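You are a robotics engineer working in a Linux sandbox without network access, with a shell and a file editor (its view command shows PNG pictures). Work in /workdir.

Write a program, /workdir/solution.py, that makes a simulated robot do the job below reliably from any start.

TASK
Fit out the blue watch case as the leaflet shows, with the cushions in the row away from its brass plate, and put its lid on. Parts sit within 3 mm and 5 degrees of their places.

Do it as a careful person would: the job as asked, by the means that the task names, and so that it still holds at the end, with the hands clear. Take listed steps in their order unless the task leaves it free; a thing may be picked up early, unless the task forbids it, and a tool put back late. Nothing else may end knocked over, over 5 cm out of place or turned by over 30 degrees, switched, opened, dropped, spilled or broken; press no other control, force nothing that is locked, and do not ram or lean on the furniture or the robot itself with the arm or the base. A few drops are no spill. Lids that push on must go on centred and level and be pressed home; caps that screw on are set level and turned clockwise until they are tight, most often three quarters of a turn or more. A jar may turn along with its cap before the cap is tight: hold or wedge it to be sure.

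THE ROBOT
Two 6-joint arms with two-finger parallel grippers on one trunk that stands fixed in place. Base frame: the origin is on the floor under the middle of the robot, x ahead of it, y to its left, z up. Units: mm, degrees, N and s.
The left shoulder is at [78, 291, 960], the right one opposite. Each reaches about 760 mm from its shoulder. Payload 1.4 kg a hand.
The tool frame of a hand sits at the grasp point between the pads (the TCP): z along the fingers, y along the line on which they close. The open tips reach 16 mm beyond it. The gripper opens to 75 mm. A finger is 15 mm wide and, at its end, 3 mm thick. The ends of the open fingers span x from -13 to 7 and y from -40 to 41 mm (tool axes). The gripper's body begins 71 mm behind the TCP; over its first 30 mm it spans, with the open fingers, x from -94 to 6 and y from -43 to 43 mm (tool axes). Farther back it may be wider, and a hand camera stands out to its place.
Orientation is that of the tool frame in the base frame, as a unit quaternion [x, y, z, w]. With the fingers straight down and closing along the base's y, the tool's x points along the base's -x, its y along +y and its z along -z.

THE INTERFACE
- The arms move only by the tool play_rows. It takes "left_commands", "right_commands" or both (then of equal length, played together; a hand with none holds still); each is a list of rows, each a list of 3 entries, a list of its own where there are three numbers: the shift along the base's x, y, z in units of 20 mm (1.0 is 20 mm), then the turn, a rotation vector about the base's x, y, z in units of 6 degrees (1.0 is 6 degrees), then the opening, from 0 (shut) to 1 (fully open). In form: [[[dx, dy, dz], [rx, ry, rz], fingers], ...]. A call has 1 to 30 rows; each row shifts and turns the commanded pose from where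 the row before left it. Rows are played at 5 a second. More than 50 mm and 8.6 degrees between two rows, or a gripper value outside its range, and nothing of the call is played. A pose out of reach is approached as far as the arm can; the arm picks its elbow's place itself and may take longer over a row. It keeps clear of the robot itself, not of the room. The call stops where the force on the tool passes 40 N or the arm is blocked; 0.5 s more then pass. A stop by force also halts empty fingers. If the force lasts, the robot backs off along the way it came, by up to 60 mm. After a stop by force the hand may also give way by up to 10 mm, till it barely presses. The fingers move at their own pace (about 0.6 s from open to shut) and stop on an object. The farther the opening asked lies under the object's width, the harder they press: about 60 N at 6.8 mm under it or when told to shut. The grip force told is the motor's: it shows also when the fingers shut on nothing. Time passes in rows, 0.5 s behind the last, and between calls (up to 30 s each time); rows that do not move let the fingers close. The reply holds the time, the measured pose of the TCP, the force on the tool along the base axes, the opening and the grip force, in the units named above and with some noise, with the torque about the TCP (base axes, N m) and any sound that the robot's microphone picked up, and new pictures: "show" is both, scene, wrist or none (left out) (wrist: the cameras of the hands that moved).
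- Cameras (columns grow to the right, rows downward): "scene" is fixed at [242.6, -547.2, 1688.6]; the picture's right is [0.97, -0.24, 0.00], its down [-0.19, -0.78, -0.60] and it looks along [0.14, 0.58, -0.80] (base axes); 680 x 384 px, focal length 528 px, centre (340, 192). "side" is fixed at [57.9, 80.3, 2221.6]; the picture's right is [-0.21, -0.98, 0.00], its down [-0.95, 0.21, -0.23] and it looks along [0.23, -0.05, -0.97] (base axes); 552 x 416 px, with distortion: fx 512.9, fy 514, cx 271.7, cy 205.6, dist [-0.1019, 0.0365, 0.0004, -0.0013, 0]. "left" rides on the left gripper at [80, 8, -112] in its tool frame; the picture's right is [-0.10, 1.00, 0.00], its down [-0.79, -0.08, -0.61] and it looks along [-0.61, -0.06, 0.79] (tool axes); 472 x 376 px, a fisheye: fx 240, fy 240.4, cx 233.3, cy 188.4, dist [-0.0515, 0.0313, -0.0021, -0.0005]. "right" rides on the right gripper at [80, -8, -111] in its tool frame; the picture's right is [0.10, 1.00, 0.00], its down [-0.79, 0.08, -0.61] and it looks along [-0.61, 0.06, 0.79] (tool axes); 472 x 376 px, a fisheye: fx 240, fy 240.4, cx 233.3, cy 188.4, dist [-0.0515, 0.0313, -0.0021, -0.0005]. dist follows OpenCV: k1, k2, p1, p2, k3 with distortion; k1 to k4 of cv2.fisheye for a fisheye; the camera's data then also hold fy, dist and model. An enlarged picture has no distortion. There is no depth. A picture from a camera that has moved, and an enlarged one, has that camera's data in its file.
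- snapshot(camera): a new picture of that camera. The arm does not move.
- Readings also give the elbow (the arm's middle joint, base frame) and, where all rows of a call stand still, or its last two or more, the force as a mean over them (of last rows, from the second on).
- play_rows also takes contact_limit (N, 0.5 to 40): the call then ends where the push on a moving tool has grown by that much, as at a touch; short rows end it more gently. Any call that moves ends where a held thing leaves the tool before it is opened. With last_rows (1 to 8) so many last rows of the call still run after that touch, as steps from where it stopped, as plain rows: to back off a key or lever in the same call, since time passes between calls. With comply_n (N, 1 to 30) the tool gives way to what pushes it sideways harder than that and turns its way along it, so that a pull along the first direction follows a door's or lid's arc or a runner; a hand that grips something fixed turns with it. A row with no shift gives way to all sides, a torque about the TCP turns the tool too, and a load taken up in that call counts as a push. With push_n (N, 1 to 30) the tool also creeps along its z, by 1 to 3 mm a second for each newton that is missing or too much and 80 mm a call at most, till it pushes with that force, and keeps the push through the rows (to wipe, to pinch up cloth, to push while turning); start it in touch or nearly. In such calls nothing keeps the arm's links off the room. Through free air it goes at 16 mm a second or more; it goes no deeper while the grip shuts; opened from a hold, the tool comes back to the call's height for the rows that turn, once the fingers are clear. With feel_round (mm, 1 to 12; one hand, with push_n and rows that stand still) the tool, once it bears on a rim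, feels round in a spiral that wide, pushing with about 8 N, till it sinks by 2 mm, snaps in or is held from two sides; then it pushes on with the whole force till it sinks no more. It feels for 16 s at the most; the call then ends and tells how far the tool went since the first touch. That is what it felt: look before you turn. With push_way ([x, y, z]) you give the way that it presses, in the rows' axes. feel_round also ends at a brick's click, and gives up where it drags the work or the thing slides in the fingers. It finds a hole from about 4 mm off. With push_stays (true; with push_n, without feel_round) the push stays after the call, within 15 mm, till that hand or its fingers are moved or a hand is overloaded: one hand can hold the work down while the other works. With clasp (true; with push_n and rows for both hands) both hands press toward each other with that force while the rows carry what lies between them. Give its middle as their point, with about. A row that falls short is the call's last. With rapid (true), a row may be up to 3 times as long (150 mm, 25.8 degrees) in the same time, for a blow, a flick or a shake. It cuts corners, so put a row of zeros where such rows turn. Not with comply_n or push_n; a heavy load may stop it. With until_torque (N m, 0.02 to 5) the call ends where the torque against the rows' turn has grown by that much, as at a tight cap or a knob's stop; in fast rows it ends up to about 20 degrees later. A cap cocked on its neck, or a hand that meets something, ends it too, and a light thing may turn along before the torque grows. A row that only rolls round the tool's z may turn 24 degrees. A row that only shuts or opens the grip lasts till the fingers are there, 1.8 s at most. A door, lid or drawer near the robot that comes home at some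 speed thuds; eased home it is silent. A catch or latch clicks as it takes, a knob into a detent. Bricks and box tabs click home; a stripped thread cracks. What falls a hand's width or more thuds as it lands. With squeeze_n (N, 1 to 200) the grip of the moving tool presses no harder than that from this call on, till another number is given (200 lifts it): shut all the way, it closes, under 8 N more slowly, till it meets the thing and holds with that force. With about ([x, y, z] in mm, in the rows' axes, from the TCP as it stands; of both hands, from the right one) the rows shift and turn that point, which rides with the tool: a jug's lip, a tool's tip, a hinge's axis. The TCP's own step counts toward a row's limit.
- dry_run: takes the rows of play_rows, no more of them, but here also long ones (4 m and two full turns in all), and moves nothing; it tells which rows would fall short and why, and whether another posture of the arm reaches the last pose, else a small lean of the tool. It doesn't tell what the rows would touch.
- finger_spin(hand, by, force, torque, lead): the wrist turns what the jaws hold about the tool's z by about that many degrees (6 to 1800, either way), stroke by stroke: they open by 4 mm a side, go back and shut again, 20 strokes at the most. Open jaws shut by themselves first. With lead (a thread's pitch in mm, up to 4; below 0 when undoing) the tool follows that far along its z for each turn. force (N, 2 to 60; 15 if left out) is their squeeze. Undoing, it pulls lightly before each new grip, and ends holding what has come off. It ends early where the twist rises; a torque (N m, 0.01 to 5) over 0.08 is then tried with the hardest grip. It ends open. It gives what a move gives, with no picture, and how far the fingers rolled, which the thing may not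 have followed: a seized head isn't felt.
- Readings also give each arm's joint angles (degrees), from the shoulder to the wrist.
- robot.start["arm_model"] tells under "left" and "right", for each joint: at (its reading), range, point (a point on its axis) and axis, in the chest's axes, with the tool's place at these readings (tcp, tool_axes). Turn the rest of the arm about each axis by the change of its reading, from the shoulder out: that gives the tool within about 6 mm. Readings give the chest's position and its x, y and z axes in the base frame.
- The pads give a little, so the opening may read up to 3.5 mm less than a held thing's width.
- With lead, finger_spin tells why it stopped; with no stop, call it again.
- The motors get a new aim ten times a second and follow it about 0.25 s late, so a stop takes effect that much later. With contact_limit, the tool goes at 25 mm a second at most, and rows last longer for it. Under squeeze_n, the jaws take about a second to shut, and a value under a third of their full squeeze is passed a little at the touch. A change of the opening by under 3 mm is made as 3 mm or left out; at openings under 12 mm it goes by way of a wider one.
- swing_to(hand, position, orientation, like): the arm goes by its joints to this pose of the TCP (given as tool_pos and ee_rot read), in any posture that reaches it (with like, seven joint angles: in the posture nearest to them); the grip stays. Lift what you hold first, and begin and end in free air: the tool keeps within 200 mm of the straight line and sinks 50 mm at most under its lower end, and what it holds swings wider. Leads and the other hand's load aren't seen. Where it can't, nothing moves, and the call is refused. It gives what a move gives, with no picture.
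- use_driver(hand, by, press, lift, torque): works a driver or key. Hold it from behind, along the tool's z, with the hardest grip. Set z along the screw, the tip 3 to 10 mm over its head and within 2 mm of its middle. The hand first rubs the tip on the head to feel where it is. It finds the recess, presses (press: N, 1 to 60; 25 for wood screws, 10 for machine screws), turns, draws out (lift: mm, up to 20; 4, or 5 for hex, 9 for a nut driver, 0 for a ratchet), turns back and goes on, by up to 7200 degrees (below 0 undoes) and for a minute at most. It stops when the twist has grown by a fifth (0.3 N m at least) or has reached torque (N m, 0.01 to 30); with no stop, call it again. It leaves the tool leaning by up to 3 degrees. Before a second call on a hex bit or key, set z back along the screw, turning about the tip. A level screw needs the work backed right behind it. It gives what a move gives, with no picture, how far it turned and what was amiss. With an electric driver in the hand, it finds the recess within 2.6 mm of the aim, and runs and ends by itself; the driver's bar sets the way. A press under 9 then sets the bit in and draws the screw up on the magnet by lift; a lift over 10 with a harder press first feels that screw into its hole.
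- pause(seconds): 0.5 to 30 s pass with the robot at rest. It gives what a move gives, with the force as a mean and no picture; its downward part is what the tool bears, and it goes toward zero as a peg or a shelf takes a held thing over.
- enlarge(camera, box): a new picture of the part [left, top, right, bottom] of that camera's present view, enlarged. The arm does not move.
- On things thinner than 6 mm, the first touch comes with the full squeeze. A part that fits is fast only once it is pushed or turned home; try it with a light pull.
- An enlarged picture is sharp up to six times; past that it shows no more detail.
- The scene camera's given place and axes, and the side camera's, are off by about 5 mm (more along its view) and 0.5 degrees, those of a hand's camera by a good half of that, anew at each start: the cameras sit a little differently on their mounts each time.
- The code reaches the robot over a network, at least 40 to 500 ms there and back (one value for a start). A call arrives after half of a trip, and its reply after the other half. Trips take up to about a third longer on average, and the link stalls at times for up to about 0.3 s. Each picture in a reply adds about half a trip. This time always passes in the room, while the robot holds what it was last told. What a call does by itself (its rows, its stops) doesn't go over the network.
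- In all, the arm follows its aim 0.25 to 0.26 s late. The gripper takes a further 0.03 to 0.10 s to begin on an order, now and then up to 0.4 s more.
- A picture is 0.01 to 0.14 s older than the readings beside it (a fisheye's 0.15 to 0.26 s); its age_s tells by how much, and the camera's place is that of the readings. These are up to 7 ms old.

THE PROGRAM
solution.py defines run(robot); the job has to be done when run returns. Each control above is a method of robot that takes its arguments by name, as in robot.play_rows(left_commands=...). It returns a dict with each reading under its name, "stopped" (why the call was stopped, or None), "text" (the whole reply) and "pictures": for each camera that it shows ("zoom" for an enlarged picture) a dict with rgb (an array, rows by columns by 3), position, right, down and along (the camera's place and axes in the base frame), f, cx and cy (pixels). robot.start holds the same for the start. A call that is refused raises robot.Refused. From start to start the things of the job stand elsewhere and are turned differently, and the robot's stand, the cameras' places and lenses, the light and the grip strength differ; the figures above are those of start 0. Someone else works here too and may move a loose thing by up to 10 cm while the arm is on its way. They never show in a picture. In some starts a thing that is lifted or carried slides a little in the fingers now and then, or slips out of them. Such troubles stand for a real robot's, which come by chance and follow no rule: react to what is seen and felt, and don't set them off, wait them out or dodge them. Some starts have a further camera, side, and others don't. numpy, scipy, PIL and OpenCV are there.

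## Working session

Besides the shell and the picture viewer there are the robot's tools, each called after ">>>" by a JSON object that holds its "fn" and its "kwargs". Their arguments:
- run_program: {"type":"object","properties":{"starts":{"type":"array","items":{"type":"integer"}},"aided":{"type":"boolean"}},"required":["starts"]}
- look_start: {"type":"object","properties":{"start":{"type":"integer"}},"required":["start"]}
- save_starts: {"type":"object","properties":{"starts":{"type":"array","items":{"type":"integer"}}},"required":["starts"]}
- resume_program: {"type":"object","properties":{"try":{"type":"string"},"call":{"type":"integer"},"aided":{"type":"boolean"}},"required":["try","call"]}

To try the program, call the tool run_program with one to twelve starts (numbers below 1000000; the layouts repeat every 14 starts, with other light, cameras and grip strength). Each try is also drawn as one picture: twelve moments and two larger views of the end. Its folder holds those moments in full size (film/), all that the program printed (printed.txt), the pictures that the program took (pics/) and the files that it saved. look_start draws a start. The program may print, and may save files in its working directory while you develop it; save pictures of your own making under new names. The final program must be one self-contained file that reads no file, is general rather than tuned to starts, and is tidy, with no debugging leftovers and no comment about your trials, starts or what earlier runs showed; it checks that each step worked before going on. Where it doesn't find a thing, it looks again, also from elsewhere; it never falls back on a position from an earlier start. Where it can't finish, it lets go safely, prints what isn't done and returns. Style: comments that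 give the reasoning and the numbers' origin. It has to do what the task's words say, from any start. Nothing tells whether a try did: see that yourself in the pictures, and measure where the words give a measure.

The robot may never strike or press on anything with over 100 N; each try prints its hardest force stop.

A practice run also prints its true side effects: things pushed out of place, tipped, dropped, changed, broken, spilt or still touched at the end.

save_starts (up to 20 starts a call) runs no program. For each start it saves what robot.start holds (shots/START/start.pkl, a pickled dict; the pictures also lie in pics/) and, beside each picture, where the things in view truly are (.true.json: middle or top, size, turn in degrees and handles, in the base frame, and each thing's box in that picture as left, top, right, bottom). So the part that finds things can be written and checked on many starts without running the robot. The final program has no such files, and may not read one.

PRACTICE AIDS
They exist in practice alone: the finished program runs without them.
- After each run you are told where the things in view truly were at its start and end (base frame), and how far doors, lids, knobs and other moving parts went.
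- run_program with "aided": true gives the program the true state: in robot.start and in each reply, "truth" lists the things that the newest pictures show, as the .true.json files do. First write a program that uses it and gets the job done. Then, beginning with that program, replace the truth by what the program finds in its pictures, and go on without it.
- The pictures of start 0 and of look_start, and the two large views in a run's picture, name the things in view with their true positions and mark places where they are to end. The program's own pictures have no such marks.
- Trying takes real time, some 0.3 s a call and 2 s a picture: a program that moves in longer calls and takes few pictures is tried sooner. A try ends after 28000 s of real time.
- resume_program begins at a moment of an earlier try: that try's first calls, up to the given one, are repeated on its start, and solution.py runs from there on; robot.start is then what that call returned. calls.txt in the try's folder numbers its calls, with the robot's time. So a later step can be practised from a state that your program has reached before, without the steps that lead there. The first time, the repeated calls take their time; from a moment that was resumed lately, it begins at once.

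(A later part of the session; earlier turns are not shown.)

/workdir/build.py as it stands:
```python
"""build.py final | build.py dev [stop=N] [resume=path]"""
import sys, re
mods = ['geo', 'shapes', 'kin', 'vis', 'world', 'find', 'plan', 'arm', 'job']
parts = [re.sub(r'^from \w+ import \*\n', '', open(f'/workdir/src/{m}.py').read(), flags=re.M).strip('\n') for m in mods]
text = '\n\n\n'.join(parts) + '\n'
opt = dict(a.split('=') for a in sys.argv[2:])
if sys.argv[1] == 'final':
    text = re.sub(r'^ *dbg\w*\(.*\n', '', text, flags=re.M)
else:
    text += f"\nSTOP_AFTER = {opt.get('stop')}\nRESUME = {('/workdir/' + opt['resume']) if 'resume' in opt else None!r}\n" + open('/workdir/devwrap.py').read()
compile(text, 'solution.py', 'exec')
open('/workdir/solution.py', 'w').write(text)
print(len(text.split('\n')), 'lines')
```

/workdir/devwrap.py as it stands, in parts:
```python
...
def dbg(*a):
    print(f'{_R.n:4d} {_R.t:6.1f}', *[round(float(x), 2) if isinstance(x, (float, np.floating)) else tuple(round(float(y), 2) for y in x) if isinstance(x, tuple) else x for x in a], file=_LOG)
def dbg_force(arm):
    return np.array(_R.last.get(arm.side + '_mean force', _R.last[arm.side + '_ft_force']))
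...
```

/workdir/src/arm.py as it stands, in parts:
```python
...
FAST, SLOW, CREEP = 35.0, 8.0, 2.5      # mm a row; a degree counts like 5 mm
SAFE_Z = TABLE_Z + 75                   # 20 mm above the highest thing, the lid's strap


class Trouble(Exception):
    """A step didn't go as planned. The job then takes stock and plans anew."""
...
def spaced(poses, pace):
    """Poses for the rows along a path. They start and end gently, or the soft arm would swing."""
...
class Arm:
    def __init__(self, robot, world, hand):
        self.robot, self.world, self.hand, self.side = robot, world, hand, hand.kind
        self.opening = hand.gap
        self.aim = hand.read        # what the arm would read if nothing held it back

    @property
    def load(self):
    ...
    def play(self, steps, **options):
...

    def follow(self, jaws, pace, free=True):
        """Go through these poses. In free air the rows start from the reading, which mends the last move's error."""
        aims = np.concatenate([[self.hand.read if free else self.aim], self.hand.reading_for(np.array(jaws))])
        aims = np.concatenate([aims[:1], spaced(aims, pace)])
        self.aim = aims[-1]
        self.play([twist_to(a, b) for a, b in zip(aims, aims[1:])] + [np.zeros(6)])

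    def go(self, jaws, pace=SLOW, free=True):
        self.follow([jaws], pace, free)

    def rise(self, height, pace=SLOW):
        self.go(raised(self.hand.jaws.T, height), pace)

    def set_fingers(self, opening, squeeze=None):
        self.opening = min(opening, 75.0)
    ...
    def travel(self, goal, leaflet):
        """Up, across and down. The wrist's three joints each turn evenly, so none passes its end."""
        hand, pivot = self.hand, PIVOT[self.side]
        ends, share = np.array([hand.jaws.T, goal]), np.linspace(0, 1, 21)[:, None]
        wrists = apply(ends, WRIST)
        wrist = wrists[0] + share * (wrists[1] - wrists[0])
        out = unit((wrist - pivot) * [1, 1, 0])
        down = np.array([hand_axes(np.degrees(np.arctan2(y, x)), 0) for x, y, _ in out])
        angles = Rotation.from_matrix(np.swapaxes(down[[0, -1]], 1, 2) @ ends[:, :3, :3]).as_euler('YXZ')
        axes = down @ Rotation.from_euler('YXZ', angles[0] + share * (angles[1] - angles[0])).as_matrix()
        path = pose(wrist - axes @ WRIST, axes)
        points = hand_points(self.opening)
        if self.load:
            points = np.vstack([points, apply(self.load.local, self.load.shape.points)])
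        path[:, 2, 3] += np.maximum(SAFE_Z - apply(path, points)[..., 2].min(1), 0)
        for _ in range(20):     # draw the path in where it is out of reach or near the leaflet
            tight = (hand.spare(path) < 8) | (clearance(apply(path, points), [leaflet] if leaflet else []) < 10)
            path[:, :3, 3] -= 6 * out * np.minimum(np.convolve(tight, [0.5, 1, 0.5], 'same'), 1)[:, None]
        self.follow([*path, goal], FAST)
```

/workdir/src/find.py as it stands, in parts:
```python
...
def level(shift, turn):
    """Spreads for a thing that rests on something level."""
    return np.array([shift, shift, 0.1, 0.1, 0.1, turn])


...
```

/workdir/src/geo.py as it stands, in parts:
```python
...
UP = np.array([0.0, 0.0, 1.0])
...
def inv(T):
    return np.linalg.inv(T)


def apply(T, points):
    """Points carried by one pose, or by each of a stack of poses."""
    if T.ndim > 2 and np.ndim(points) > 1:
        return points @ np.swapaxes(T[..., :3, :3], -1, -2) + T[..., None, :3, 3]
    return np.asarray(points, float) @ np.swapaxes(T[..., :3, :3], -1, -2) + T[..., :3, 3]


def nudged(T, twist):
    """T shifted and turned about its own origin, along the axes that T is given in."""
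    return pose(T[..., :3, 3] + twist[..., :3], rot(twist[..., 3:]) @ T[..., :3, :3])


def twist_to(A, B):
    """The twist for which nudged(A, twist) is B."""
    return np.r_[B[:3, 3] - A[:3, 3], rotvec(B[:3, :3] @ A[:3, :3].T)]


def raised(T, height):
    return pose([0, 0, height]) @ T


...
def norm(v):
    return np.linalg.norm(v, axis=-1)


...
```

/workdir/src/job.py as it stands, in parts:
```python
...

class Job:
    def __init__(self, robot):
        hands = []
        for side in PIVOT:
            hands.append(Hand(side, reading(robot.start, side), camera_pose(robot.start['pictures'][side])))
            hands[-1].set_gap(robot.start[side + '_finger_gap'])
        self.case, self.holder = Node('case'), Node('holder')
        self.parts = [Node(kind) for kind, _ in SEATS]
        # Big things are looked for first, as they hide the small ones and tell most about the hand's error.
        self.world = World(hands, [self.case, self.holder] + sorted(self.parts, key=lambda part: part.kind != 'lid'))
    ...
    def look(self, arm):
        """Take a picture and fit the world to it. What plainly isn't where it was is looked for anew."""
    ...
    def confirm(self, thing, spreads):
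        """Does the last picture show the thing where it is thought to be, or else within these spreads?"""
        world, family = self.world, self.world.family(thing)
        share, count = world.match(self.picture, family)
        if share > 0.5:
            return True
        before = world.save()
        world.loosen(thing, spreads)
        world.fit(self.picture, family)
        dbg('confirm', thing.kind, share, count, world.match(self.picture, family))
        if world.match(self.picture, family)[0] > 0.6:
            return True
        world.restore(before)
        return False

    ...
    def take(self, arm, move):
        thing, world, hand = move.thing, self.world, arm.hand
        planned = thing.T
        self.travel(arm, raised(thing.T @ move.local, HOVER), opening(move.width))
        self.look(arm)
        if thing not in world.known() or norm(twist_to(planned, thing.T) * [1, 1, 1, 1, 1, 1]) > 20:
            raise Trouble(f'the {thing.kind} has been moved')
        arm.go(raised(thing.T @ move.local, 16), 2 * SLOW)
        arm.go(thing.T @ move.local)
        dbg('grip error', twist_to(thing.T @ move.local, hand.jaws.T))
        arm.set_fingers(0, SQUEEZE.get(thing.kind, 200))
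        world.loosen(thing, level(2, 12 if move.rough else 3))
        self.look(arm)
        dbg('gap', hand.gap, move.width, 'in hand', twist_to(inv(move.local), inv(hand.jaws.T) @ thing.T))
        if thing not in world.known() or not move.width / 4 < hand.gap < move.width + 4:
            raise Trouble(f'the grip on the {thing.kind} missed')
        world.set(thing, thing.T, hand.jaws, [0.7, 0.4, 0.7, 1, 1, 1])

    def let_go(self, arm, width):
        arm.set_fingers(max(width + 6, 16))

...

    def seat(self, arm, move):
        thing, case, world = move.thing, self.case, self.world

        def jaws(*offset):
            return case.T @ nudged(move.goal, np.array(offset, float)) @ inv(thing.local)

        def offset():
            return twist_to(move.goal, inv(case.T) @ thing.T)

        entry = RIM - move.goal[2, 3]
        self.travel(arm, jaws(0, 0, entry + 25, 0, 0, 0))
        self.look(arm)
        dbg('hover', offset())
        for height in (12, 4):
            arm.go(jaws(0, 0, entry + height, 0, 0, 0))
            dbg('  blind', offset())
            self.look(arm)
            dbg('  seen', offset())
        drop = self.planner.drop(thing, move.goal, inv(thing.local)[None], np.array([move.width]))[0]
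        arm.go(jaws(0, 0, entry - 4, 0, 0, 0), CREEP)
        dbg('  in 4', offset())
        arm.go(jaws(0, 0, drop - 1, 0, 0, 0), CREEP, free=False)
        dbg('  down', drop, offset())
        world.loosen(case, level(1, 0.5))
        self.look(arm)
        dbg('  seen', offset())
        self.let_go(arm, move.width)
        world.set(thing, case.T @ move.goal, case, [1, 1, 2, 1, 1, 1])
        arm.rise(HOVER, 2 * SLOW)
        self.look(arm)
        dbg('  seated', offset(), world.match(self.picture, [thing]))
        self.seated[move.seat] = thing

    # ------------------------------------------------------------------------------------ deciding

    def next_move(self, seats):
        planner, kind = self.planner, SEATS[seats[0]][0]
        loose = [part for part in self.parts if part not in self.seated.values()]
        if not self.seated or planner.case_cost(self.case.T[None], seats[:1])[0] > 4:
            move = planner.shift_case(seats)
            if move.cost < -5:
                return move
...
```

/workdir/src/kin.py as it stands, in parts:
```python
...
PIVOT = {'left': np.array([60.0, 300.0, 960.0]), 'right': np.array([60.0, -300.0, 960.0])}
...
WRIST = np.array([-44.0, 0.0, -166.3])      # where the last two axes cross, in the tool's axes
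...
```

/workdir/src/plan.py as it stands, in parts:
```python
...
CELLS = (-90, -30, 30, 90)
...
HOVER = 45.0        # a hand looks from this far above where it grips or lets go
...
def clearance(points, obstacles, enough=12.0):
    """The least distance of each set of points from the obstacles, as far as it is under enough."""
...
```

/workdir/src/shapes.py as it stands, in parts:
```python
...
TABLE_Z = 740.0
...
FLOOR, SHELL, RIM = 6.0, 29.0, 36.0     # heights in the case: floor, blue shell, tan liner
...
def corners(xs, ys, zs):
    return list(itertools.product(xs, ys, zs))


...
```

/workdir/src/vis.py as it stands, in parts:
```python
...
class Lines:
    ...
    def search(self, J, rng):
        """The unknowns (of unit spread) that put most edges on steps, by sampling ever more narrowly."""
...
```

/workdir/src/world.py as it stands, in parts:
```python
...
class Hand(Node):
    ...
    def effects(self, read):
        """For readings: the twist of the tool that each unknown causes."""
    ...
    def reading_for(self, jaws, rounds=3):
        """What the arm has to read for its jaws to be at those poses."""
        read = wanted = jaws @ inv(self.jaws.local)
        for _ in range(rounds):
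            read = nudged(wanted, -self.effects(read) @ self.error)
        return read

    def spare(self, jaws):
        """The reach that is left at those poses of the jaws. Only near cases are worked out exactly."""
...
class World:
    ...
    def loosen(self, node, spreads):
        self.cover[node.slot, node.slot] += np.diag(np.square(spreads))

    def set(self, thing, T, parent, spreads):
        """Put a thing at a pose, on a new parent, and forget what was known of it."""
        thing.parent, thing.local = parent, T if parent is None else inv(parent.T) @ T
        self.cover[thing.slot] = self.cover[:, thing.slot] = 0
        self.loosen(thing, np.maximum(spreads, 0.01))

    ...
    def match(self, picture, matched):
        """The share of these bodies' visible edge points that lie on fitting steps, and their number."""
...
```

View /workdir/v/m1.png

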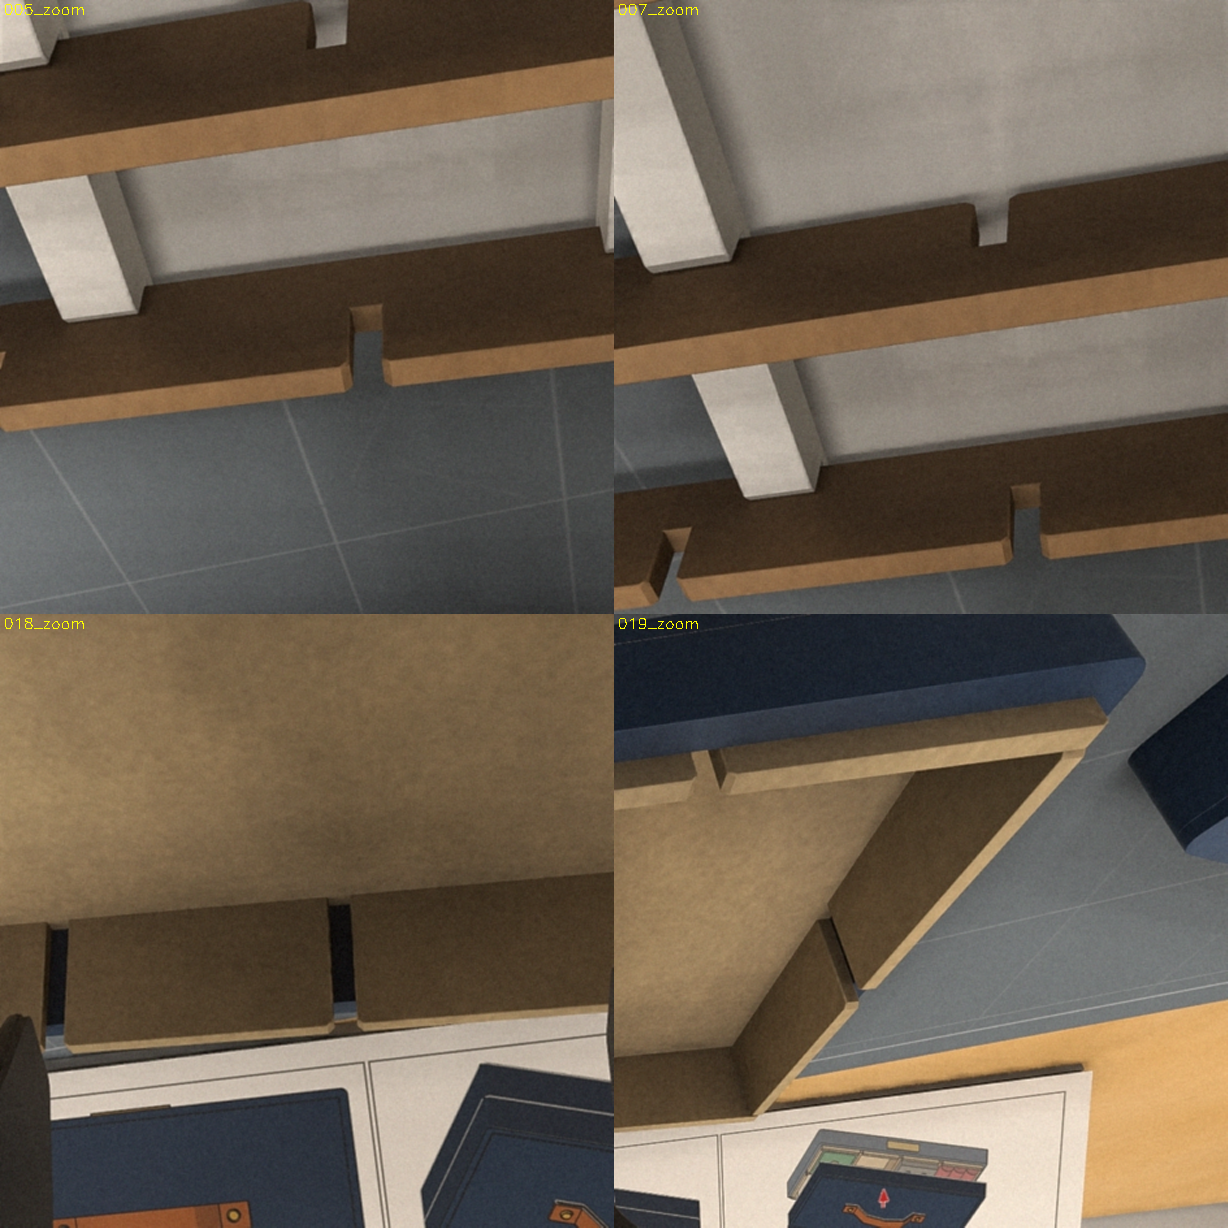

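```bash
cd /workdir; python3 - <<'E'
p=open('src/arm.py').read()
p=p.replace('''SAFE_Z = TABLE_Z + 75                   # 20 mm above the highest thing, the lid's strap
''','''SAFE_Z = TABLE_Z + 75                   # 20 mm above the highest thing, the lid's strap
TRAIL = np.array([0.13, 0.42, 0.22, 0.25, 0.2, 0.14])   # degrees by which friction holds each joint back
''')
p=p.replace('''        self.aim = hand.read        # what the arm would read if nothing held it back
''','''        self.aim = hand.read        # what the arm would read if nothing held it back
        self.trail = np.zeros(6)
''')
old=p[p.index("    def follow("):p.index("    def go(")]
new='''    def follow(self, jaws, pace, free=True):
        """Go through these poses. In free air the rows start from the reading, which mends the last move's error."""
        path = np.concatenate([[self.hand.read if free else self.aim], self.hand.reading_for(np.array(jaws))])
        aims = np.concatenate([path[:1], spaced(path, pace)])
        steps = [twist_to(a, b) for a, b in zip(aims, aims[1:])] + [np.zeros(6)]
        # A joint that turns round stands still till its friction is taken up, so that much is added.
        joints = self.hand.effects(path[-1])[:, 6:12]
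        turns = np.linalg.lstsq(joints, twist_to(*path[-2:]), rcond=None)[0]
        trail = np.clip(self.trail + 5 * turns, -TRAIL, TRAIL)
        steps[0] = steps[0] + joints @ (trail - self.trail)
        self.aim, self.trail = path[-1], trail
        self.play(steps)

'''
p=p.replace(old,new)
p=p.replace('''            tight = (hand.spare(path) < 8) | (clearance(apply(path, points), [leaflet] if leaflet else []) < 10)
''','''            tight = (hand.spare(path) < 8) & (norm(apply(path, WRIST) - pivot) > 450)
            tight |= clearance(apply(path, points), [leaflet] if leaflet else []) < 10
''')
p=p.replace('''        self.follow([*path, goal], FAST)
''','''        self.follow([*path, goal], FAST)
        if norm(twist_to(hand.jaws.T, goal)[:3]) > 30:
            raise Trouble(f'the {self.side} arm fell short of its goal')
''')
open('src/arm.py','w').write(p)

p=open('src/job.py').read()
old=p[p.index("    def seat(self"):p.index("    # ------------------------------------------------------------------------------------ deciding")]
new='''    def seat(self, arm, move):
        thing, world = move.thing, self.world
        fit = Fitting(self.case, move)
        self.travel(arm, fit.jaws(RIM + 25, 0, 1))
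        self.look(arm)
        for attempt in range(8):
            dbg('hover', fit.offset())
            arm.go(fit.jaws(RIM + 13, 0, 1))
            self.look(arm)
            dbg('  seen', twist_to(fit.jaws(RIM + 13, 0, 1), arm.hand.jaws.T))
            arm.go(fit.jaws(RIM + 4, 0, 1), SLOW / 2)
            dbg('  lined', twist_to(fit.jaws(RIM + 4, 0, 1), arm.hand.jaws.T))
            drop = self.planner.drop(thing, move.goal, inv(thing.local)[None], np.array([move.width]))[0]
            arm.go(fit.jaws(fit.catch - 3.5, 0, 1), CREEP)
            dbg('  dipped', twist_to(fit.jaws(fit.catch - 3.5, 0, 1), arm.hand.jaws.T))
            bottom = move.goal[2, 3] + (drop if drop else -4)
            arm.follow([fit.jaws(fit.catch - 7, 0.85, 1), fit.jaws(min(fit.catch - 10, bottom), 1, 0)], CREEP / 1.5, free=False)
            dbg('  down', drop, fit.offset(), fit.height(), dbg_force(arm))
            world.loosen(self.case, level(2, 0.7))
            world.loosen(thing, [1, 0.2, 1, 0.5, 2, 0.5])
            self.look(arm)
            dbg('  seen', fit.offset(), fit.height())
            if fit.height() < drop + 5:
                break
            arm.rise(RIM + 22 - move.goal[2, 3] - fit.height())
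            world.loosen(self.case, level(1, 0.5))
            world.loosen(thing, [1, 0.2, 1, 0.5, 2, 0.5])
            self.look(arm)
        else:
            raise Trouble(f'the {thing.kind} would not go in')
        self.let_go(arm, move.width)
        world.set(thing, self.case.T @ move.goal, self.case, [1, 1, 2, 1, 1, 1])
        world.loosen(self.case, level(1, 0.5))
        arm.rise(HOVER, 2 * SLOW)
        self.look(arm)
        dbg('  seated', attempt, fit.offset(), world.match(self.picture, [thing]))
        self.seated[move.seat] = thing

'''
p=p.replace(old,new)
p=p.replace('''class Job:
''','''class Fitting:
    """How a held part goes into its seat.

    It has half a millimetre of play, and the arm strays by one or two. So it comes down tilted and
    a little off to one side, till its low corner is between the walls, then slides over till that
    corner pushes the light case along, and only then comes level.
    """

    def __init__(self, case, move):
        self.case, self.thing, self.goal = case, move.thing, move.goal
        kind, x = self.thing.kind, move.goal[0, 3]
        outward = np.sign(inv(case.T)[:2, :3] @ (move.hand.jaws.T[:3, 3] - PIVOT[move.hand.kind]))
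        # The low side, how much lower it is along x and y, the height of the edge that it must pass,
        # and where it is along the low side before and after the slide.
        low, dip, self.catch, self.slide = {
            'long divider': ((outward[0], 0), 8, SHELL, (-0.8, 3)),
            'short divider': ((0, outward[1]), 7, SHELL, (-0.8, 3)),
            'cushion': ((0, 0), 0, RIM, (0, 0)),
            'roll': ((np.sign(x - CELLS[0]), -1), (0, 4.5), RIM - 2.3, (-2.5, 2.5)),
            'pad': ((1, -1), 4.5, RIM - 2.3, (-2.5, 3)),
            'coffer': ((1, -1), 4.5, RIM - 2.3, (-2.5, 3)),
            'lid': ((outward[0], -outward[1]), 5, RIM, (2.5, -3))}[kind]
        self.low = np.r_[low, 0]
        self.foot = np.array(corners(*zip(self.thing.shape.low[:2], self.thing.shape.high[:2]), (0,)))
        self.tilt = np.degrees(np.cross(UP, np.r_[np.multiply(low, dip) / np.ptp(apply(self.goal, self.foot)[:, :2], axis=0), 0]))

    def jaws(self, height, slid, tilted):
        """The jaws' pose with the part's lowest corner at that height in the case, slid and tilted by those shares."""
        T = nudged(self.goal, np.r_[self.low * np.interp(slid, (0, 1), self.slide), self.tilt * tilted])
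        return self.case.T @ raised(T, height - apply(T, self.foot)[:, 2].min()) @ inv(self.thing.local)

    def offset(self):
        return twist_to(self.goal, inv(self.case.T) @ self.thing.T)

    def height(self):
        """How far the part's highest corner is above its seat."""
        return apply(inv(self.case.T) @ self.thing.T, self.foot)[:, 2].max() - self.goal[2, 3]


class Job:
''')
p=p.replace('''        world.set(thing, thing.T, hand.jaws, [0.7, 0.4, 0.7, 1, 1, 1])
''','''        world.set(thing, thing.T, hand.jaws, [0.7, 0.4, 0.7, 1, 1, 1])
        if thing is not self.case:
            arm.rise(20)
''')
p=p.replace("        if share > 0.5:\n            return True\n","        if share > 0.5 or count < 15:\n            return True\n")
open('src/job.py','w').write(p)
E
cat > rep.py <<'E'
import sys,re,glob
for d in sorted(glob.glob(f'/workdir/runs/{sys.argv[1]}*')):
    print('#####',d.split('/')[-1])
    for l in open(d+'/dbg.txt'):
        if len(sys.argv)<3 or re.search(sys.argv[2],l): print(re.sub(r' +',' ',l.rstrip())[:190])
E
python3 build.py dev stop=4
```

```text
1507 lines
```

>>> {"fn": "run_program", "kwargs": {"starts": [4,0,9,12]}}

```text
start 4: the program ran to its end; ended at 205 s after 117 calls; force stops 0; side effects: case long is still touched; picture: runs/012_start4/film.png
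truly, at the start (base frame, mm): watch case middle [521.0, 208.0, 758.0], turned -101.0 degrees; long divider middle [367.0, 223.0, 762.0], turned -96.0 degrees; short divider middle [335.0, 226.0, 762.0], turned -96.0 degrees; short divider middle [303.0, 230.0, 762.0], turned -96.0 degrees; short divider middle [272.0, 233.0, 762.0], turned -96.0 degrees; watch cushion middle [472.0, -166.0, 761.0], turned 14.0 degrees; watch cushion middle [308.0, -23.0, 761.0], turned 1.0 degrees; watch cushion middle [580.0, -147.0, 761.0], turned -15.0 degrees; watch cushion middle [702.0, -46.0, 761.0], turned 158.0 degrees; ring roll middle [295.0, 68.0, 760.0], turned -151.0 degrees; ring roll middle [565.0, 13.0, 760.0], turned 92.0 degrees; ring roll middle [578.0, -59.0, 760.0], turned -11.0 degrees; cufflink pad middle [431.0, 17.0, 760.0], turned -13.0 degrees; stud coffer middle [432.0, -73.0, 761.0], turned -74.0 degrees; case lid middle [450.0, 498.0, 767.0], turned 151.0 degrees; divider holder middle [319.0, 228.0, 749.0], turned -96.0 degrees
truly, at the end (base frame, mm): watch case middle [521.0, 208.0, 758.0], turned -102.0 degrees; long divider middle [523.0, 202.0, 775.0], turned -101.0 degrees; short divider middle [334.0, 227.0, 762.0], turned -97.0 degrees; short divider middle [302.0, 230.0, 762.0], turned -97.0 degrees; short divider middle [270.0, 234.0, 762.0], turned -97.0 degrees; watch cushion middle [472.0, -166.0, 761.0], turned 14.0 degrees; watch cushion middle [308.0, -23.0, 761.0], turned 1.0 degrees; watch cushion middle [580.0, -147.0, 761.0], turned -15.0 degrees; watch cushion middle [702.0, -46.0, 761.0], turned 158.0 degrees; ring roll middle [295.0, 68.0, 760.0], turned -151.0 degrees; ring roll middle [565.0, 13.0, 760.0], turned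 92.0 degrees; ring roll middle [578.0, -59.0, 760.0], turned -11.0 degrees; cufflink pad middle [431.0, 17.0, 760.0], turned -13.0 degrees; stud coffer middle [432.0, -73.0, 761.0], turned -74.0 degrees; case lid middle [450.0, 498.0, 767.0], turned 151.0 degrees; divider holder middle [318.0, 228.0, 749.0], turned -97.0 degrees
Traceback (most recent call last):
  File "solution.py", line 1500, in run
    job.run()
    ~~~~~~~^^
  File "solution.py", line 1427, in run
    self.seat(arm, move)
    ~~~~~~~~~^^^^^^^^^^^
  File "solution.py", line 1387, in seat
    raise Trouble(f'the {thing.kind} would not go in')
<run_path>.Trouble: the long divider would not go in

start 0: the program ran to its end; ended at 338 s after 195 calls; force stops 0; side effects: none; picture: runs/012_start0/film.png
truly, at the start (base frame, mm): watch case middle [537.0, 152.0, 758.0], turned -92.0 degrees; long divider middle [389.0, 127.0, 762.0], turned -108.0 degrees; short divider middle [359.0, 137.0, 762.0], turned -108.0 degrees; short divider middle [328.0, 147.0, 762.0], turned -108.0 degrees; short divider middle [298.0, 158.0, 762.0], turned -108.0 degrees; watch cushion middle [699.0, -119.0, 761.0], turned 28.0 degrees; watch cushion middle [298.0, 22.0, 761.0], turned 45.0 degrees; watch cushion middle [530.0, -23.0, 761.0], turned -89.0 degrees; watch cushion middle [568.0, -117.0, 761.0], turned -81.0 degrees; ring roll middle [479.0, -125.0, 760.0], turned -59.0 degrees; ring roll middle [365.0, -213.0, 760.0], turned 131.0 degrees; ring roll middle [532.0, -224.0, 760.0], turned 67.0 degrees; cufflink pad middle [379.0, -123.0, 760.0], turned -129.0 degrees; stud coffer middle [292.0, -139.0, 761.0], turned -87.0 degrees; case lid middle [423.0, 452.0, 767.0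], turned -151.0 degrees; divider holder middle [344.0, 142.0, 749.0], turned -108.0 degrees
truly, at the end (base frame, mm): watch case middle [552.0, 151.0, 758.0], turned -91.0 degrees; long divider middle [553.0, 151.0, 760.0], turned -91.0 degrees; short divider middle [555.0, 211.0, 760.0], turned -1.0 degrees; short divider middle [553.0, 151.0, 760.0], turned -1.0 degrees; short divider middle [552.0, 91.0, 760.0], turned -1.0 degrees; watch cushion middle [699.0, -119.0, 761.0], turned 28.0 degrees; watch cushion middle [298.0, 22.0, 761.0], turned 45.0 degrees; watch cushion middle [530.0, -23.0, 761.0], turned -89.0 degrees; watch cushion middle [568.0, -117.0, 761.0], turned -81.0 degrees; ring roll middle [479.0, -125.0, 760.0], turned -59.0 degrees; ring roll middle [365.0, -213.0, 760.0], turned 131.0 degrees; ring roll middle [532.0, -224.0, 760.0], turned 67.0 degrees; cufflink pad middle [379.0, -123.0, 760.0], turned -129.0 degrees; stud coffer middle [292.0, -139.0, 761.0], turned -87.0 degrees; case lid middle [423.0, 452.0, 767.0], turned -151.0 degrees; watch case leaflet middle [750.0, 162.0, 873.0], turned -84.0 degrees

start 9: the program ran to its end; ended at 38 s after 16 calls; force stops 0; side effects: none; picture: runs/012_start9/film.png
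truly, at the start (base frame, mm): watch case middle [569.0, 21.0, 758.0], turned -94.0 degrees; long divider middle [423.0, 56.0, 762.0], turned -103.0 degrees; short divider middle [392.0, 63.0, 762.0], turned -103.0 degrees; short divider middle [361.0, 71.0, 762.0], turned -103.0 degrees; short divider middle [329.0, 78.0, 762.0], turned -103.0 degrees; watch cushion middle [479.0, -155.0, 761.0], turned -82.0 degrees; watch cushion middle [370.0, -341.0, 761.0], turned 172.0 degrees; watch cushion middle [621.0, -164.0, 761.0], turned 144.0 degrees; watch cushion middle [568.0, -253.0, 761.0], turned -85.0 degrees; ring roll middle [375.0, -182.0, 760.0], turned -78.0 degrees; ring roll middle [564.0, -346.0, 760.0], turned -30.0 degrees; ring roll middle [664.0, -342.0, 760.0], turned 129.0 degrees; cufflink pad middle [336.0, -96.0, 760.0], turned 18.0 degrees; stud coffer middle [370.0, -247.0, 761.0], turned -14.0 degrees; case lid middle [485.0, 311.0, 767.0], turned 21.0 degrees; divider holder middle [376.0, 67.0, 749.0], turned -103.0 degrees
truly, at the end (base frame, mm): watch case middle [634.0, 54.0, 758.0], turned -94.0 degrees; long divider middle [423.0, 56.0, 762.0], turned -103.0 degrees; short divider middle [392.0, 63.0, 762.0], turned -103.0 degrees; short divider middle [361.0, 71.0, 762.0], turned -103.0 degrees; short divider middle [329.0, 78.0, 762.0], turned -103.0 degrees; watch cushion middle [479.0, -155.0, 761.0], turned -82.0 degrees; watch cushion middle [370.0, -341.0, 761.0], turned 172.0 degrees; watch cushion middle [621.0, -164.0, 761.0], turned 144.0 degrees; watch cushion middle [568.0, -253.0, 761.0], turned -85.0 degrees; ring roll middle [375.0, -182.0, 760.0], turned -78.0 degrees; ring roll middle [564.0, -346.0, 760.0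], turned -30.0 degrees; ring roll middle [664.0, -342.0, 760.0], turned 129.0 degrees; cufflink pad middle [336.0, -96.0, 760.0], turned 18.0 degrees; stud coffer middle [370.0, -247.0, 761.0], turned -14.0 degrees; case lid middle [485.0, 311.0, 767.0], turned 21.0 degrees; divider holder middle [376.0, 67.0, 749.0], turned -103.0 degrees
Traceback (most recent call last):
  File "solution.py", line 1500, in run
    job.run()
    ~~~~~~~^^
  File "solution.py", line 1423, in run
    self.take(arm, move)
    ~~~~~~~~~^^^^^^^^^^^
  File "solution.py", line 1319, in take
    raise Trouble(f'the {thing.kind} has been moved')
<run_path>.Trouble: the case has been moved

start 12: the program ran to its end; ended at 0 s after 1 calls; force stops 0; side effects: none; picture: runs/012_start12/film.png
truly, at the start (base frame, mm): watch case middle [610.0, 57.0, 758.0], turned -88.0 degrees; long divider middle [460.0, 60.0, 762.0], turned -90.0 degrees; short divider middle [428.0, 61.0, 762.0], turned -90.0 degrees; short divider middle [396.0, 61.0, 762.0], turned -90.0 degrees; short divider middle [364.0, 61.0, 762.0], turned -90.0 degrees; watch cushion middle [522.0, -262.0, 761.0], turned -1.0 degrees; watch cushion middle [582.0, -151.0, 761.0], turned 51.0 degrees; watch cushion middle [682.0, -293.0, 761.0], turned -133.0 degrees; watch cushion middle [686.0, -176.0, 761.0], turned -4.0 degrees; ring roll middle [461.0, -314.0, 760.0], turned -6.0 degrees; ring roll middle [399.0, -71.0, 760.0], turned -109.0 degrees; ring roll middle [496.0, -206.0, 760.0], turned 99.0 degrees; cufflink pad middle [377.0, -149.0, 760.0], turned -16.0 degrees; stud coffer middle [394.0, -274.0, 761.0], turned 129.0 degrees; case lid middle [465.0, 338.0, 767.0], turned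 -100.0 degrees; divider holder middle [412.0, 61.0, 749.0], turned -90.0 degrees
truly, at the end (base frame, mm): watch case middle [610.0, 57.0, 758.0], turned -88.0 degrees; long divider middle [460.0, 60.0, 762.0], turned -90.0 degrees; short divider middle [428.0, 61.0, 762.0], turned -90.0 degrees; short divider middle [396.0, 61.0, 762.0], turned -90.0 degrees; short divider middle [364.0, 61.0, 762.0], turned -90.0 degrees; watch cushion middle [522.0, -262.0, 761.0], turned -1.0 degrees; watch cushion middle [582.0, -151.0, 761.0], turned 51.0 degrees; watch cushion middle [682.0, -293.0, 761.0], turned -133.0 degrees; watch cushion middle [686.0, -176.0, 761.0], turned -4.0 degrees; ring roll middle [461.0, -314.0, 760.0], turned -6.0 degrees; ring roll middle [399.0, -71.0, 760.0], turned -109.0 degrees; ring roll middle [496.0, -206.0, 760.0], turned 99.0 degrees; cufflink pad middle [377.0, -149.0, 760.0], turned -16.0 degrees; stud coffer middle [394.0, -274.0, 761.0], turned 129.0 degrees; case lid middle [465.0, 338.0, 767.0], turned -100.0 degrees; divider holder middle [412.0, 61.0, 749.0], turned -90.0 degrees
th, goal], FAST)
    ~~~~~~~~~~~^^^^^^^^^^^^^^^^^^^^^
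  File "solution.py", line 1126, in follow
    self.play(steps)
    ~~~~~~~~~^^^^^^^
  File "solution.py", line 1109, in play
    reply = self.robot.play_rows(**{self.side + '_commands': rows[first:first + 30]}, **options)
  File "solution.py", line 1448, in call
    r = getattr(s.r, name)(**kw)
           ~~~~~~~~~~~~^^
Refused: 1.0013333333333332 is not a number from 0 to 1
```

```bash
cd /workdir; python3 rep.py 012_start4 | head -42; python3 rep.py 012_start0
```

```text
##### 012_start4
 12 26.6 checkpoint
 12 26.6 === MOVE long divider left lean 10 seat 0 cost 0.26 from [377.9 222.9 748.1] to [0. 0. 6.] wall 51
 17 40.7 grip error [-0.6 -0.2 -0.2 0.1 0.3 -0.2]
 20 43.3 gap 3.0 4 in hand [ 1.6 0.1 -1.6 -0.4 -0. -0.1]
 24 49.7 hover [ 2.3 -2.1 55.7 -0.7 -2. 0.3]
 27 53.1 seen [ 0. 1.3 -2.9 0.6 -0. -0.2]
 28 55.4 lined [ 1.3 -0.8 3.3 -0.4 -0.2 -0. ]
 29 58.4 dipped [-0.5 -1.5 -1.3 -0.2 -0.1 -0.1]
 30 63.1 down 0.0 [ 1.5 0.6 11.3 0.4 -1.8 -0. ] 14.99 [-0.7 0.5 6.7]
 33 65.5 seen [ 0.7 0.4 12.6 0.6 -3.7 -0.5] 20.44
 36 69.4 hover [-1.6 0.6 30.7 0.5 -4.5 -0.1]
 39 73.1 seen [ 1.3 0.8 -0.1 0.9 -0.2 -0.3]
 40 75.6 lined [-1.3 1.8 1. 0.4 0.5 0.3]
 41 78.3 dipped [ 0.4 -1.6 0.1 -0.2 -0.1 -0.3]
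 42 83.0 down 0.0 [ 2.5 2. 13.9 0.4 -1.7 -0.4] 17.53 [-0.7 1.1 6.6]
 44 84.2 seen [ 2. 1.9 15.8 0.5 -3.6 -1.3] 23.33
 47 88.1 hover [-0.6 1.5 26.5 0.9 -2.9 -0.6]
 50 91.7 seen [ 1.5 1.2 1.5 1.1 0.1 -0.1]
 51 94.1 lined [-0.7 1.6 1.5 0.6 -0. 0.3]
 52 96.8 dipped [-0.1 -0.5 -0.5 -0.2 0.2 0.2]
 53 101.5 down 0.0 [ 2.3 0.3 15.8 0.1 -1.6 -0. ] 19.26 [-0.7 0.5 7.5]
 55 102.7 seen [ 2.1 0.3 16.4 0.4 -2.1 -0.5] 20.78
 58 106.7 hover [-0.4 -0.6 23.5 0.1 -0.9 -0.2]
 61 110.3 seen [1. 1.5 1.2 1.2 0.4 0. ]
 62 112.8 lined [ 0.3 1.1 3.8 0.1 -0. 0. ]
 63 115.8 dipped [-0.8 -1. -1.7 -0.1 -0.2 -0.1]
 64 120.5 down 0.0 [ 0. -0.2 16.8 0.4 -1. 0.2] 18.92 [ 0.9 0.5 10.2]
 67 122.9 seen [-2.5 -0.2 17.9 0.2 -0.4 -0.4] 18.65
 70 127.0 hover [-3.5 -0.5 26. -0. 0.3 -0. ]
 73 130.8 seen [ 0.4 0.9 1.1 1.4 -0. -0.2]
 74 133.2 lined [-1.4 -0.4 0.5 -0.1 0.2 0. ]
 75 135.9 dipped [ 0.7 1.4 0.1 0.3 -0. 0.1]
 76 140.7 down 0.0 [-1.1 1.9 21.6 0.5 -1.1 0.4] 23.92 [-0.4 0.7 10.2]
 78 141.9 seen [-3.7 2. 23.1 0.6 0.3 -0.1] 23.66
 81 145.8 hover [-5.2 1.7 27.9 0.7 1.1 0. ]
 85 150.7 seen [ 0.3 1.4 -1.3 1. 0.2 -0.1]
 86 153.2 lined [-0.8 -0.1 2.6 0.1 0.3 -0. ]
 87 155.9 dipped [-0.7 0.3 5.6 0. 0.4 0.1]
 88 160.7 down 0.0 [-3.8 3.5 23.3 0.8 0.5 0.3] 24.27 [-1.4 0.3 11. ]
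 90 161.9 seen [-5.6 3.5 24.1 1.1 1.4 -0.2] 26.98
 94 167.0 hover [-6.1 3.2 24.8 1.1 1.5 -0.2]
##### 012_start0
 8 17.9 confirm coffer 0.26 58.13 (0.51, 76.12)
 8 17.9 lost coffer [ 295.2 -141.4 740. ]
 28 57.7 checkpoint
 28 57.7 === MOVE long divider left lean 20 seat 0 cost 0.38 from [389.4 131.3 748.4] to [0. 0. 6.] wall 96
 33 71.0 grip error [ 0.1 -0.6 0.8 -0.2 -0.2 -0.1]
 36 73.5 gap 3.1 4 in hand [0.2 0. 0.4 0.1 0.1 0.1]
 40 79.8 hover [ 7.2 -1.7 55.7 -0.1 1.1 -0.9]
 43 83.0 seen [ 2. 1.6 -2.1 -0.4 0.1 0.7]
 44 85.2 lined [-0.4 0.6 -1.6 -0. 0.1 -0. ]
 45 87.7 dipped [ 0.7 -0.3 5.2 -0. -0.3 -0.1]
 46 92.6 down 0.0 [-1.9 2.1 14.8 0.6 1.7 0.5] 18.37 [-0.2 -0.1 5.2]
 48 93.8 seen [-4. 1.8 14.6 0.7 3.6 0.7] 22.25
 51 97.6 hover [-2.8 1.6 27.6 0.5 2.5 0.5]
 55 102.4 seen [ 1.3 -3.4 2.9 -1.5 -0.2 -0.1]
 56 105.0 lined [-2.7 -1.5 -2.6 -0.3 0.4 -0.2]
 57 107.3 dipped [-0.1 0.6 0.1 -0.3 0.6 0.2]
 58 112.2 down 0.0 [ 2.2 0.1 0.2 -0.1 -0.2 0.1] 0.62 [0.4 0.7 0.9]
 60 113.4 seen [ 2.2 0.3 -0.1 0.2 -0.1 0. ] 0.13
 64 118.3 seated 1 [-0.1 2.5 -0.7 0. 0.2 -1.3] (0.54, 121.86)
 64 118.3 checkpoint
 64 118.3 === MOVE short divider left lean 20 seat 1 cost 0.55 from [358.7 140.6 748.3] to [-60. 0. 6.] wall 191
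 69 127.7 grip error [ 0.1 0.6 -0.2 0.2 0.1 -0.1]
 72 130.1 gap 3.1 4 in hand [-0. 0.2 -0.9 -0.3 -0.4 0.3]
 76 138.8 hover [ 5.4 -4.9 57.6 -4.8 -0.4 -0.4]
 79 142.2 seen [ 2.9 0.9 3.3 0.2 -1.7 0.5]
 80 144.9 lined [ 0.1 1.4 -3.1 -0. 0.2 0.2]
 81 147.2 dipped [ 0.8 -0.5 10.1 0. -0.1 -0.1]
 82 151.9 down 0.0 [ 2. 13.1 20. 2.5 -0.4 -0.1] 22.73 [-1.8 1.4 7.5]
 84 153.1 seen [ 0.4 14. 19.7 2.9 -0.3 0.1] 22.79
 87 156.9 hover [-0.3 6.3 23.2 1.2 -0.1 0. ]
 91 161.7 seen [-1.2 0.1 1.5 0.1 0.6 0.1]
 92 164.1 lined [ 1.2 -0.5 -0.2 -0. 0. -0.1]
 93 166.5 dipped [-1.3 0.6 0.4 -0.1 0. 0. ]
 94 171.2 down 0.0 [ 0.5 1.7 1.1 0.3 -0.2 -0.1] 1.42 [-0.5 0.5 2.3]
 96 172.4 seen [-0.5 0.6 0.4 0.2 -0.2 -0. ] 0.6
 100 177.6 seated 1 [-0.4 -0. 0.1 -0. 0.5 -0.4] (0.51, 43.56)
 100 177.6 checkpoint
 100 177.6 === MOVE short divider left lean 20 seat 2 cost 0.55 from [327.7 150.5 748.2] to [0. 0. 6.] wall 297
 105 188.7 grip error [-0. -1.5 -0.6 0.1 0.1 -0.2]
 108 191.2 gap 3.1 4 in hand [-0.2 0.2 -2.3 -0.3 0. 0.3]
 112 199.7 hover [ 4.8 -0.9 56. -3.4 -0.5 -0.7]
 115 203.0 seen [ 0.8 2.4 0.5 0.3 -0.1 0.3]
 116 205.5 lined [ 0.1 -0.1 -0.4 -0.1 -0.3 -0.1]
 117 208.0 dipped [ 3.3 -1.5 5.2 -0.5 -0.8 -0. ]
 118 212.7 down 0.0 [ 2.6 12.7 20.7 2.1 -0.5 0.1] 22.89 [-2. -0.2 6.5]
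 120 213.9 seen [ 0.6 12.8 22. 2.5 -0.6 0.4] 24.67
 123 217.7 hover [ 0. 5.8 23. 0.6 -0.3 0.3]
 127 222.4 seen [-2.6 0.6 -1.4 0.4 0.8 0.1]
 128 224.7 lined [-0.1 0.2 1.5 -0.1 0.2 0.1]
 129 227.4 dipped [ 0.8 -1.3 0.6 -0.2 -0.2 -0.3]
 130 232.1 down 0.0 [ 1.4 1.3 0.7 -0.2 -0.4 -0.2] 0.99 [-0.7 -0.2 3.2]
 132 233.3 seen [-0.2 0.4 1. -0.3 -0.3 -0.2] 1.31
 137 239.4 seated 1 [-0.5 0.1 0.8 0.1 0.7 -0.1] (0.56, 48.29)
 137 239.4 checkpoint
 137 239.4 === MOVE short divider left lean 28 seat 3 cost 0.95 from [295.8 160.9 748. ] to [60. 0. 6.] wall 413
 143 252.0 grip error [ 0.5 -0.7 -0.7 -0. -0.1 0. ]
 146 254.4 gap 3.1 4 in hand [-0.5 -0.1 -0.9 0.1 0.1 -0. ]
 150 263.0 hover [ 2.6 -1.3 55.8 -3.2 -0. -0.7]
 153 266.2 seen [-0.5 2. -1.1 0.2 0.1 0.1]
 154 268.6 lined [ 1. -1.4 0.4 -0.4 0.1 0.1]
 155 271.2 dipped [ 1.3 -0.2 0.2 -0.2 -0.3 -0.1]
 156 275.9 down 0.0 [ 3.4 12.1 18.5 2.1 -0.9 0.1] 20.74 [-2.3 0.6 5.3]
 158 277.1 confirm case 0.49 628.07 (0.89, 624.35)
 158 277.1 seen [ 0.1 1.8 19.8 2.6 -0.9 -0.4] 22.55
 161 281.2 hover [-0.4 -0.1 23.3 1.4 -0.6 -0.2]
 164 284.8 seen [-3.6 1.8 0.5 0.8 1.3 -0.2]
 165 287.2 lined [ 0.9 0.4 -2.4 0. 0.1 0.2]
 166 289.6 dipped [ 0.1 -1.8 4.1 -0. -0.2 -0.1]
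 167 294.3 down 0.0 [ 3.2 12.4 19.9 2.5 -0.8 -0.4] 22.56 [-1.3 0.9 4.8]
 169 295.5 seen [ 0.4 13.4 20.2 2.7 -0.7 -0. ] 23.09
 172 299.3 hover [-0.3 4.4 27. 0.7 -0.2 -0.3]
 175 303.0 seen [-0.8 -0.5 0.6 0.3 0.6 0.3]
 176 305.4 lined [ 0.1 -0.3 -1.1 -0. 0.2 -0. ]
 177 307.9 dipped [ 0.9 -0.6 1.1 0.1 -0.4 0. ]
 178 312.6 down 0.0 [ 3. 9.5 6.6 1.9 -0.5 -0. ] 8.67 [ 0.1 -0.5 0.6]
 180 313.7 seen [-0.1 0.2 7.2 1.8 -0.6 -0.4] 9.06
 183 318.0 hover [-1.2 -3.8 38.3 0.2 0.1 -0.2]
 186 321.7 seen [ 1.1 -1.8 3.8 -0.2 -0.6 0.1]
 187 324.4 lined [-0. 0. -1.2 0. -0.2 -0.3]
 188 326.9 dipped [ 0.5 -0.1 -0.9 -0.3 0.1 0.2]
 189 331.7 down 0.0 [ 0.9 2. 2.1 -0.4 -0.2 0. ] 2.56 [-1.4 0.5 2.5]
 191 332.9 seen [-0.2 0.1 1.1 -1.3 -0.1 -0.3] 2.49
 195 337.8 seated 3 [-0.6 -0.1 0.6 0.1 0.8 -0.1] (0.76, 57.3)
 195 337.8 checkpoint
 195 337.8 END wall 620
```

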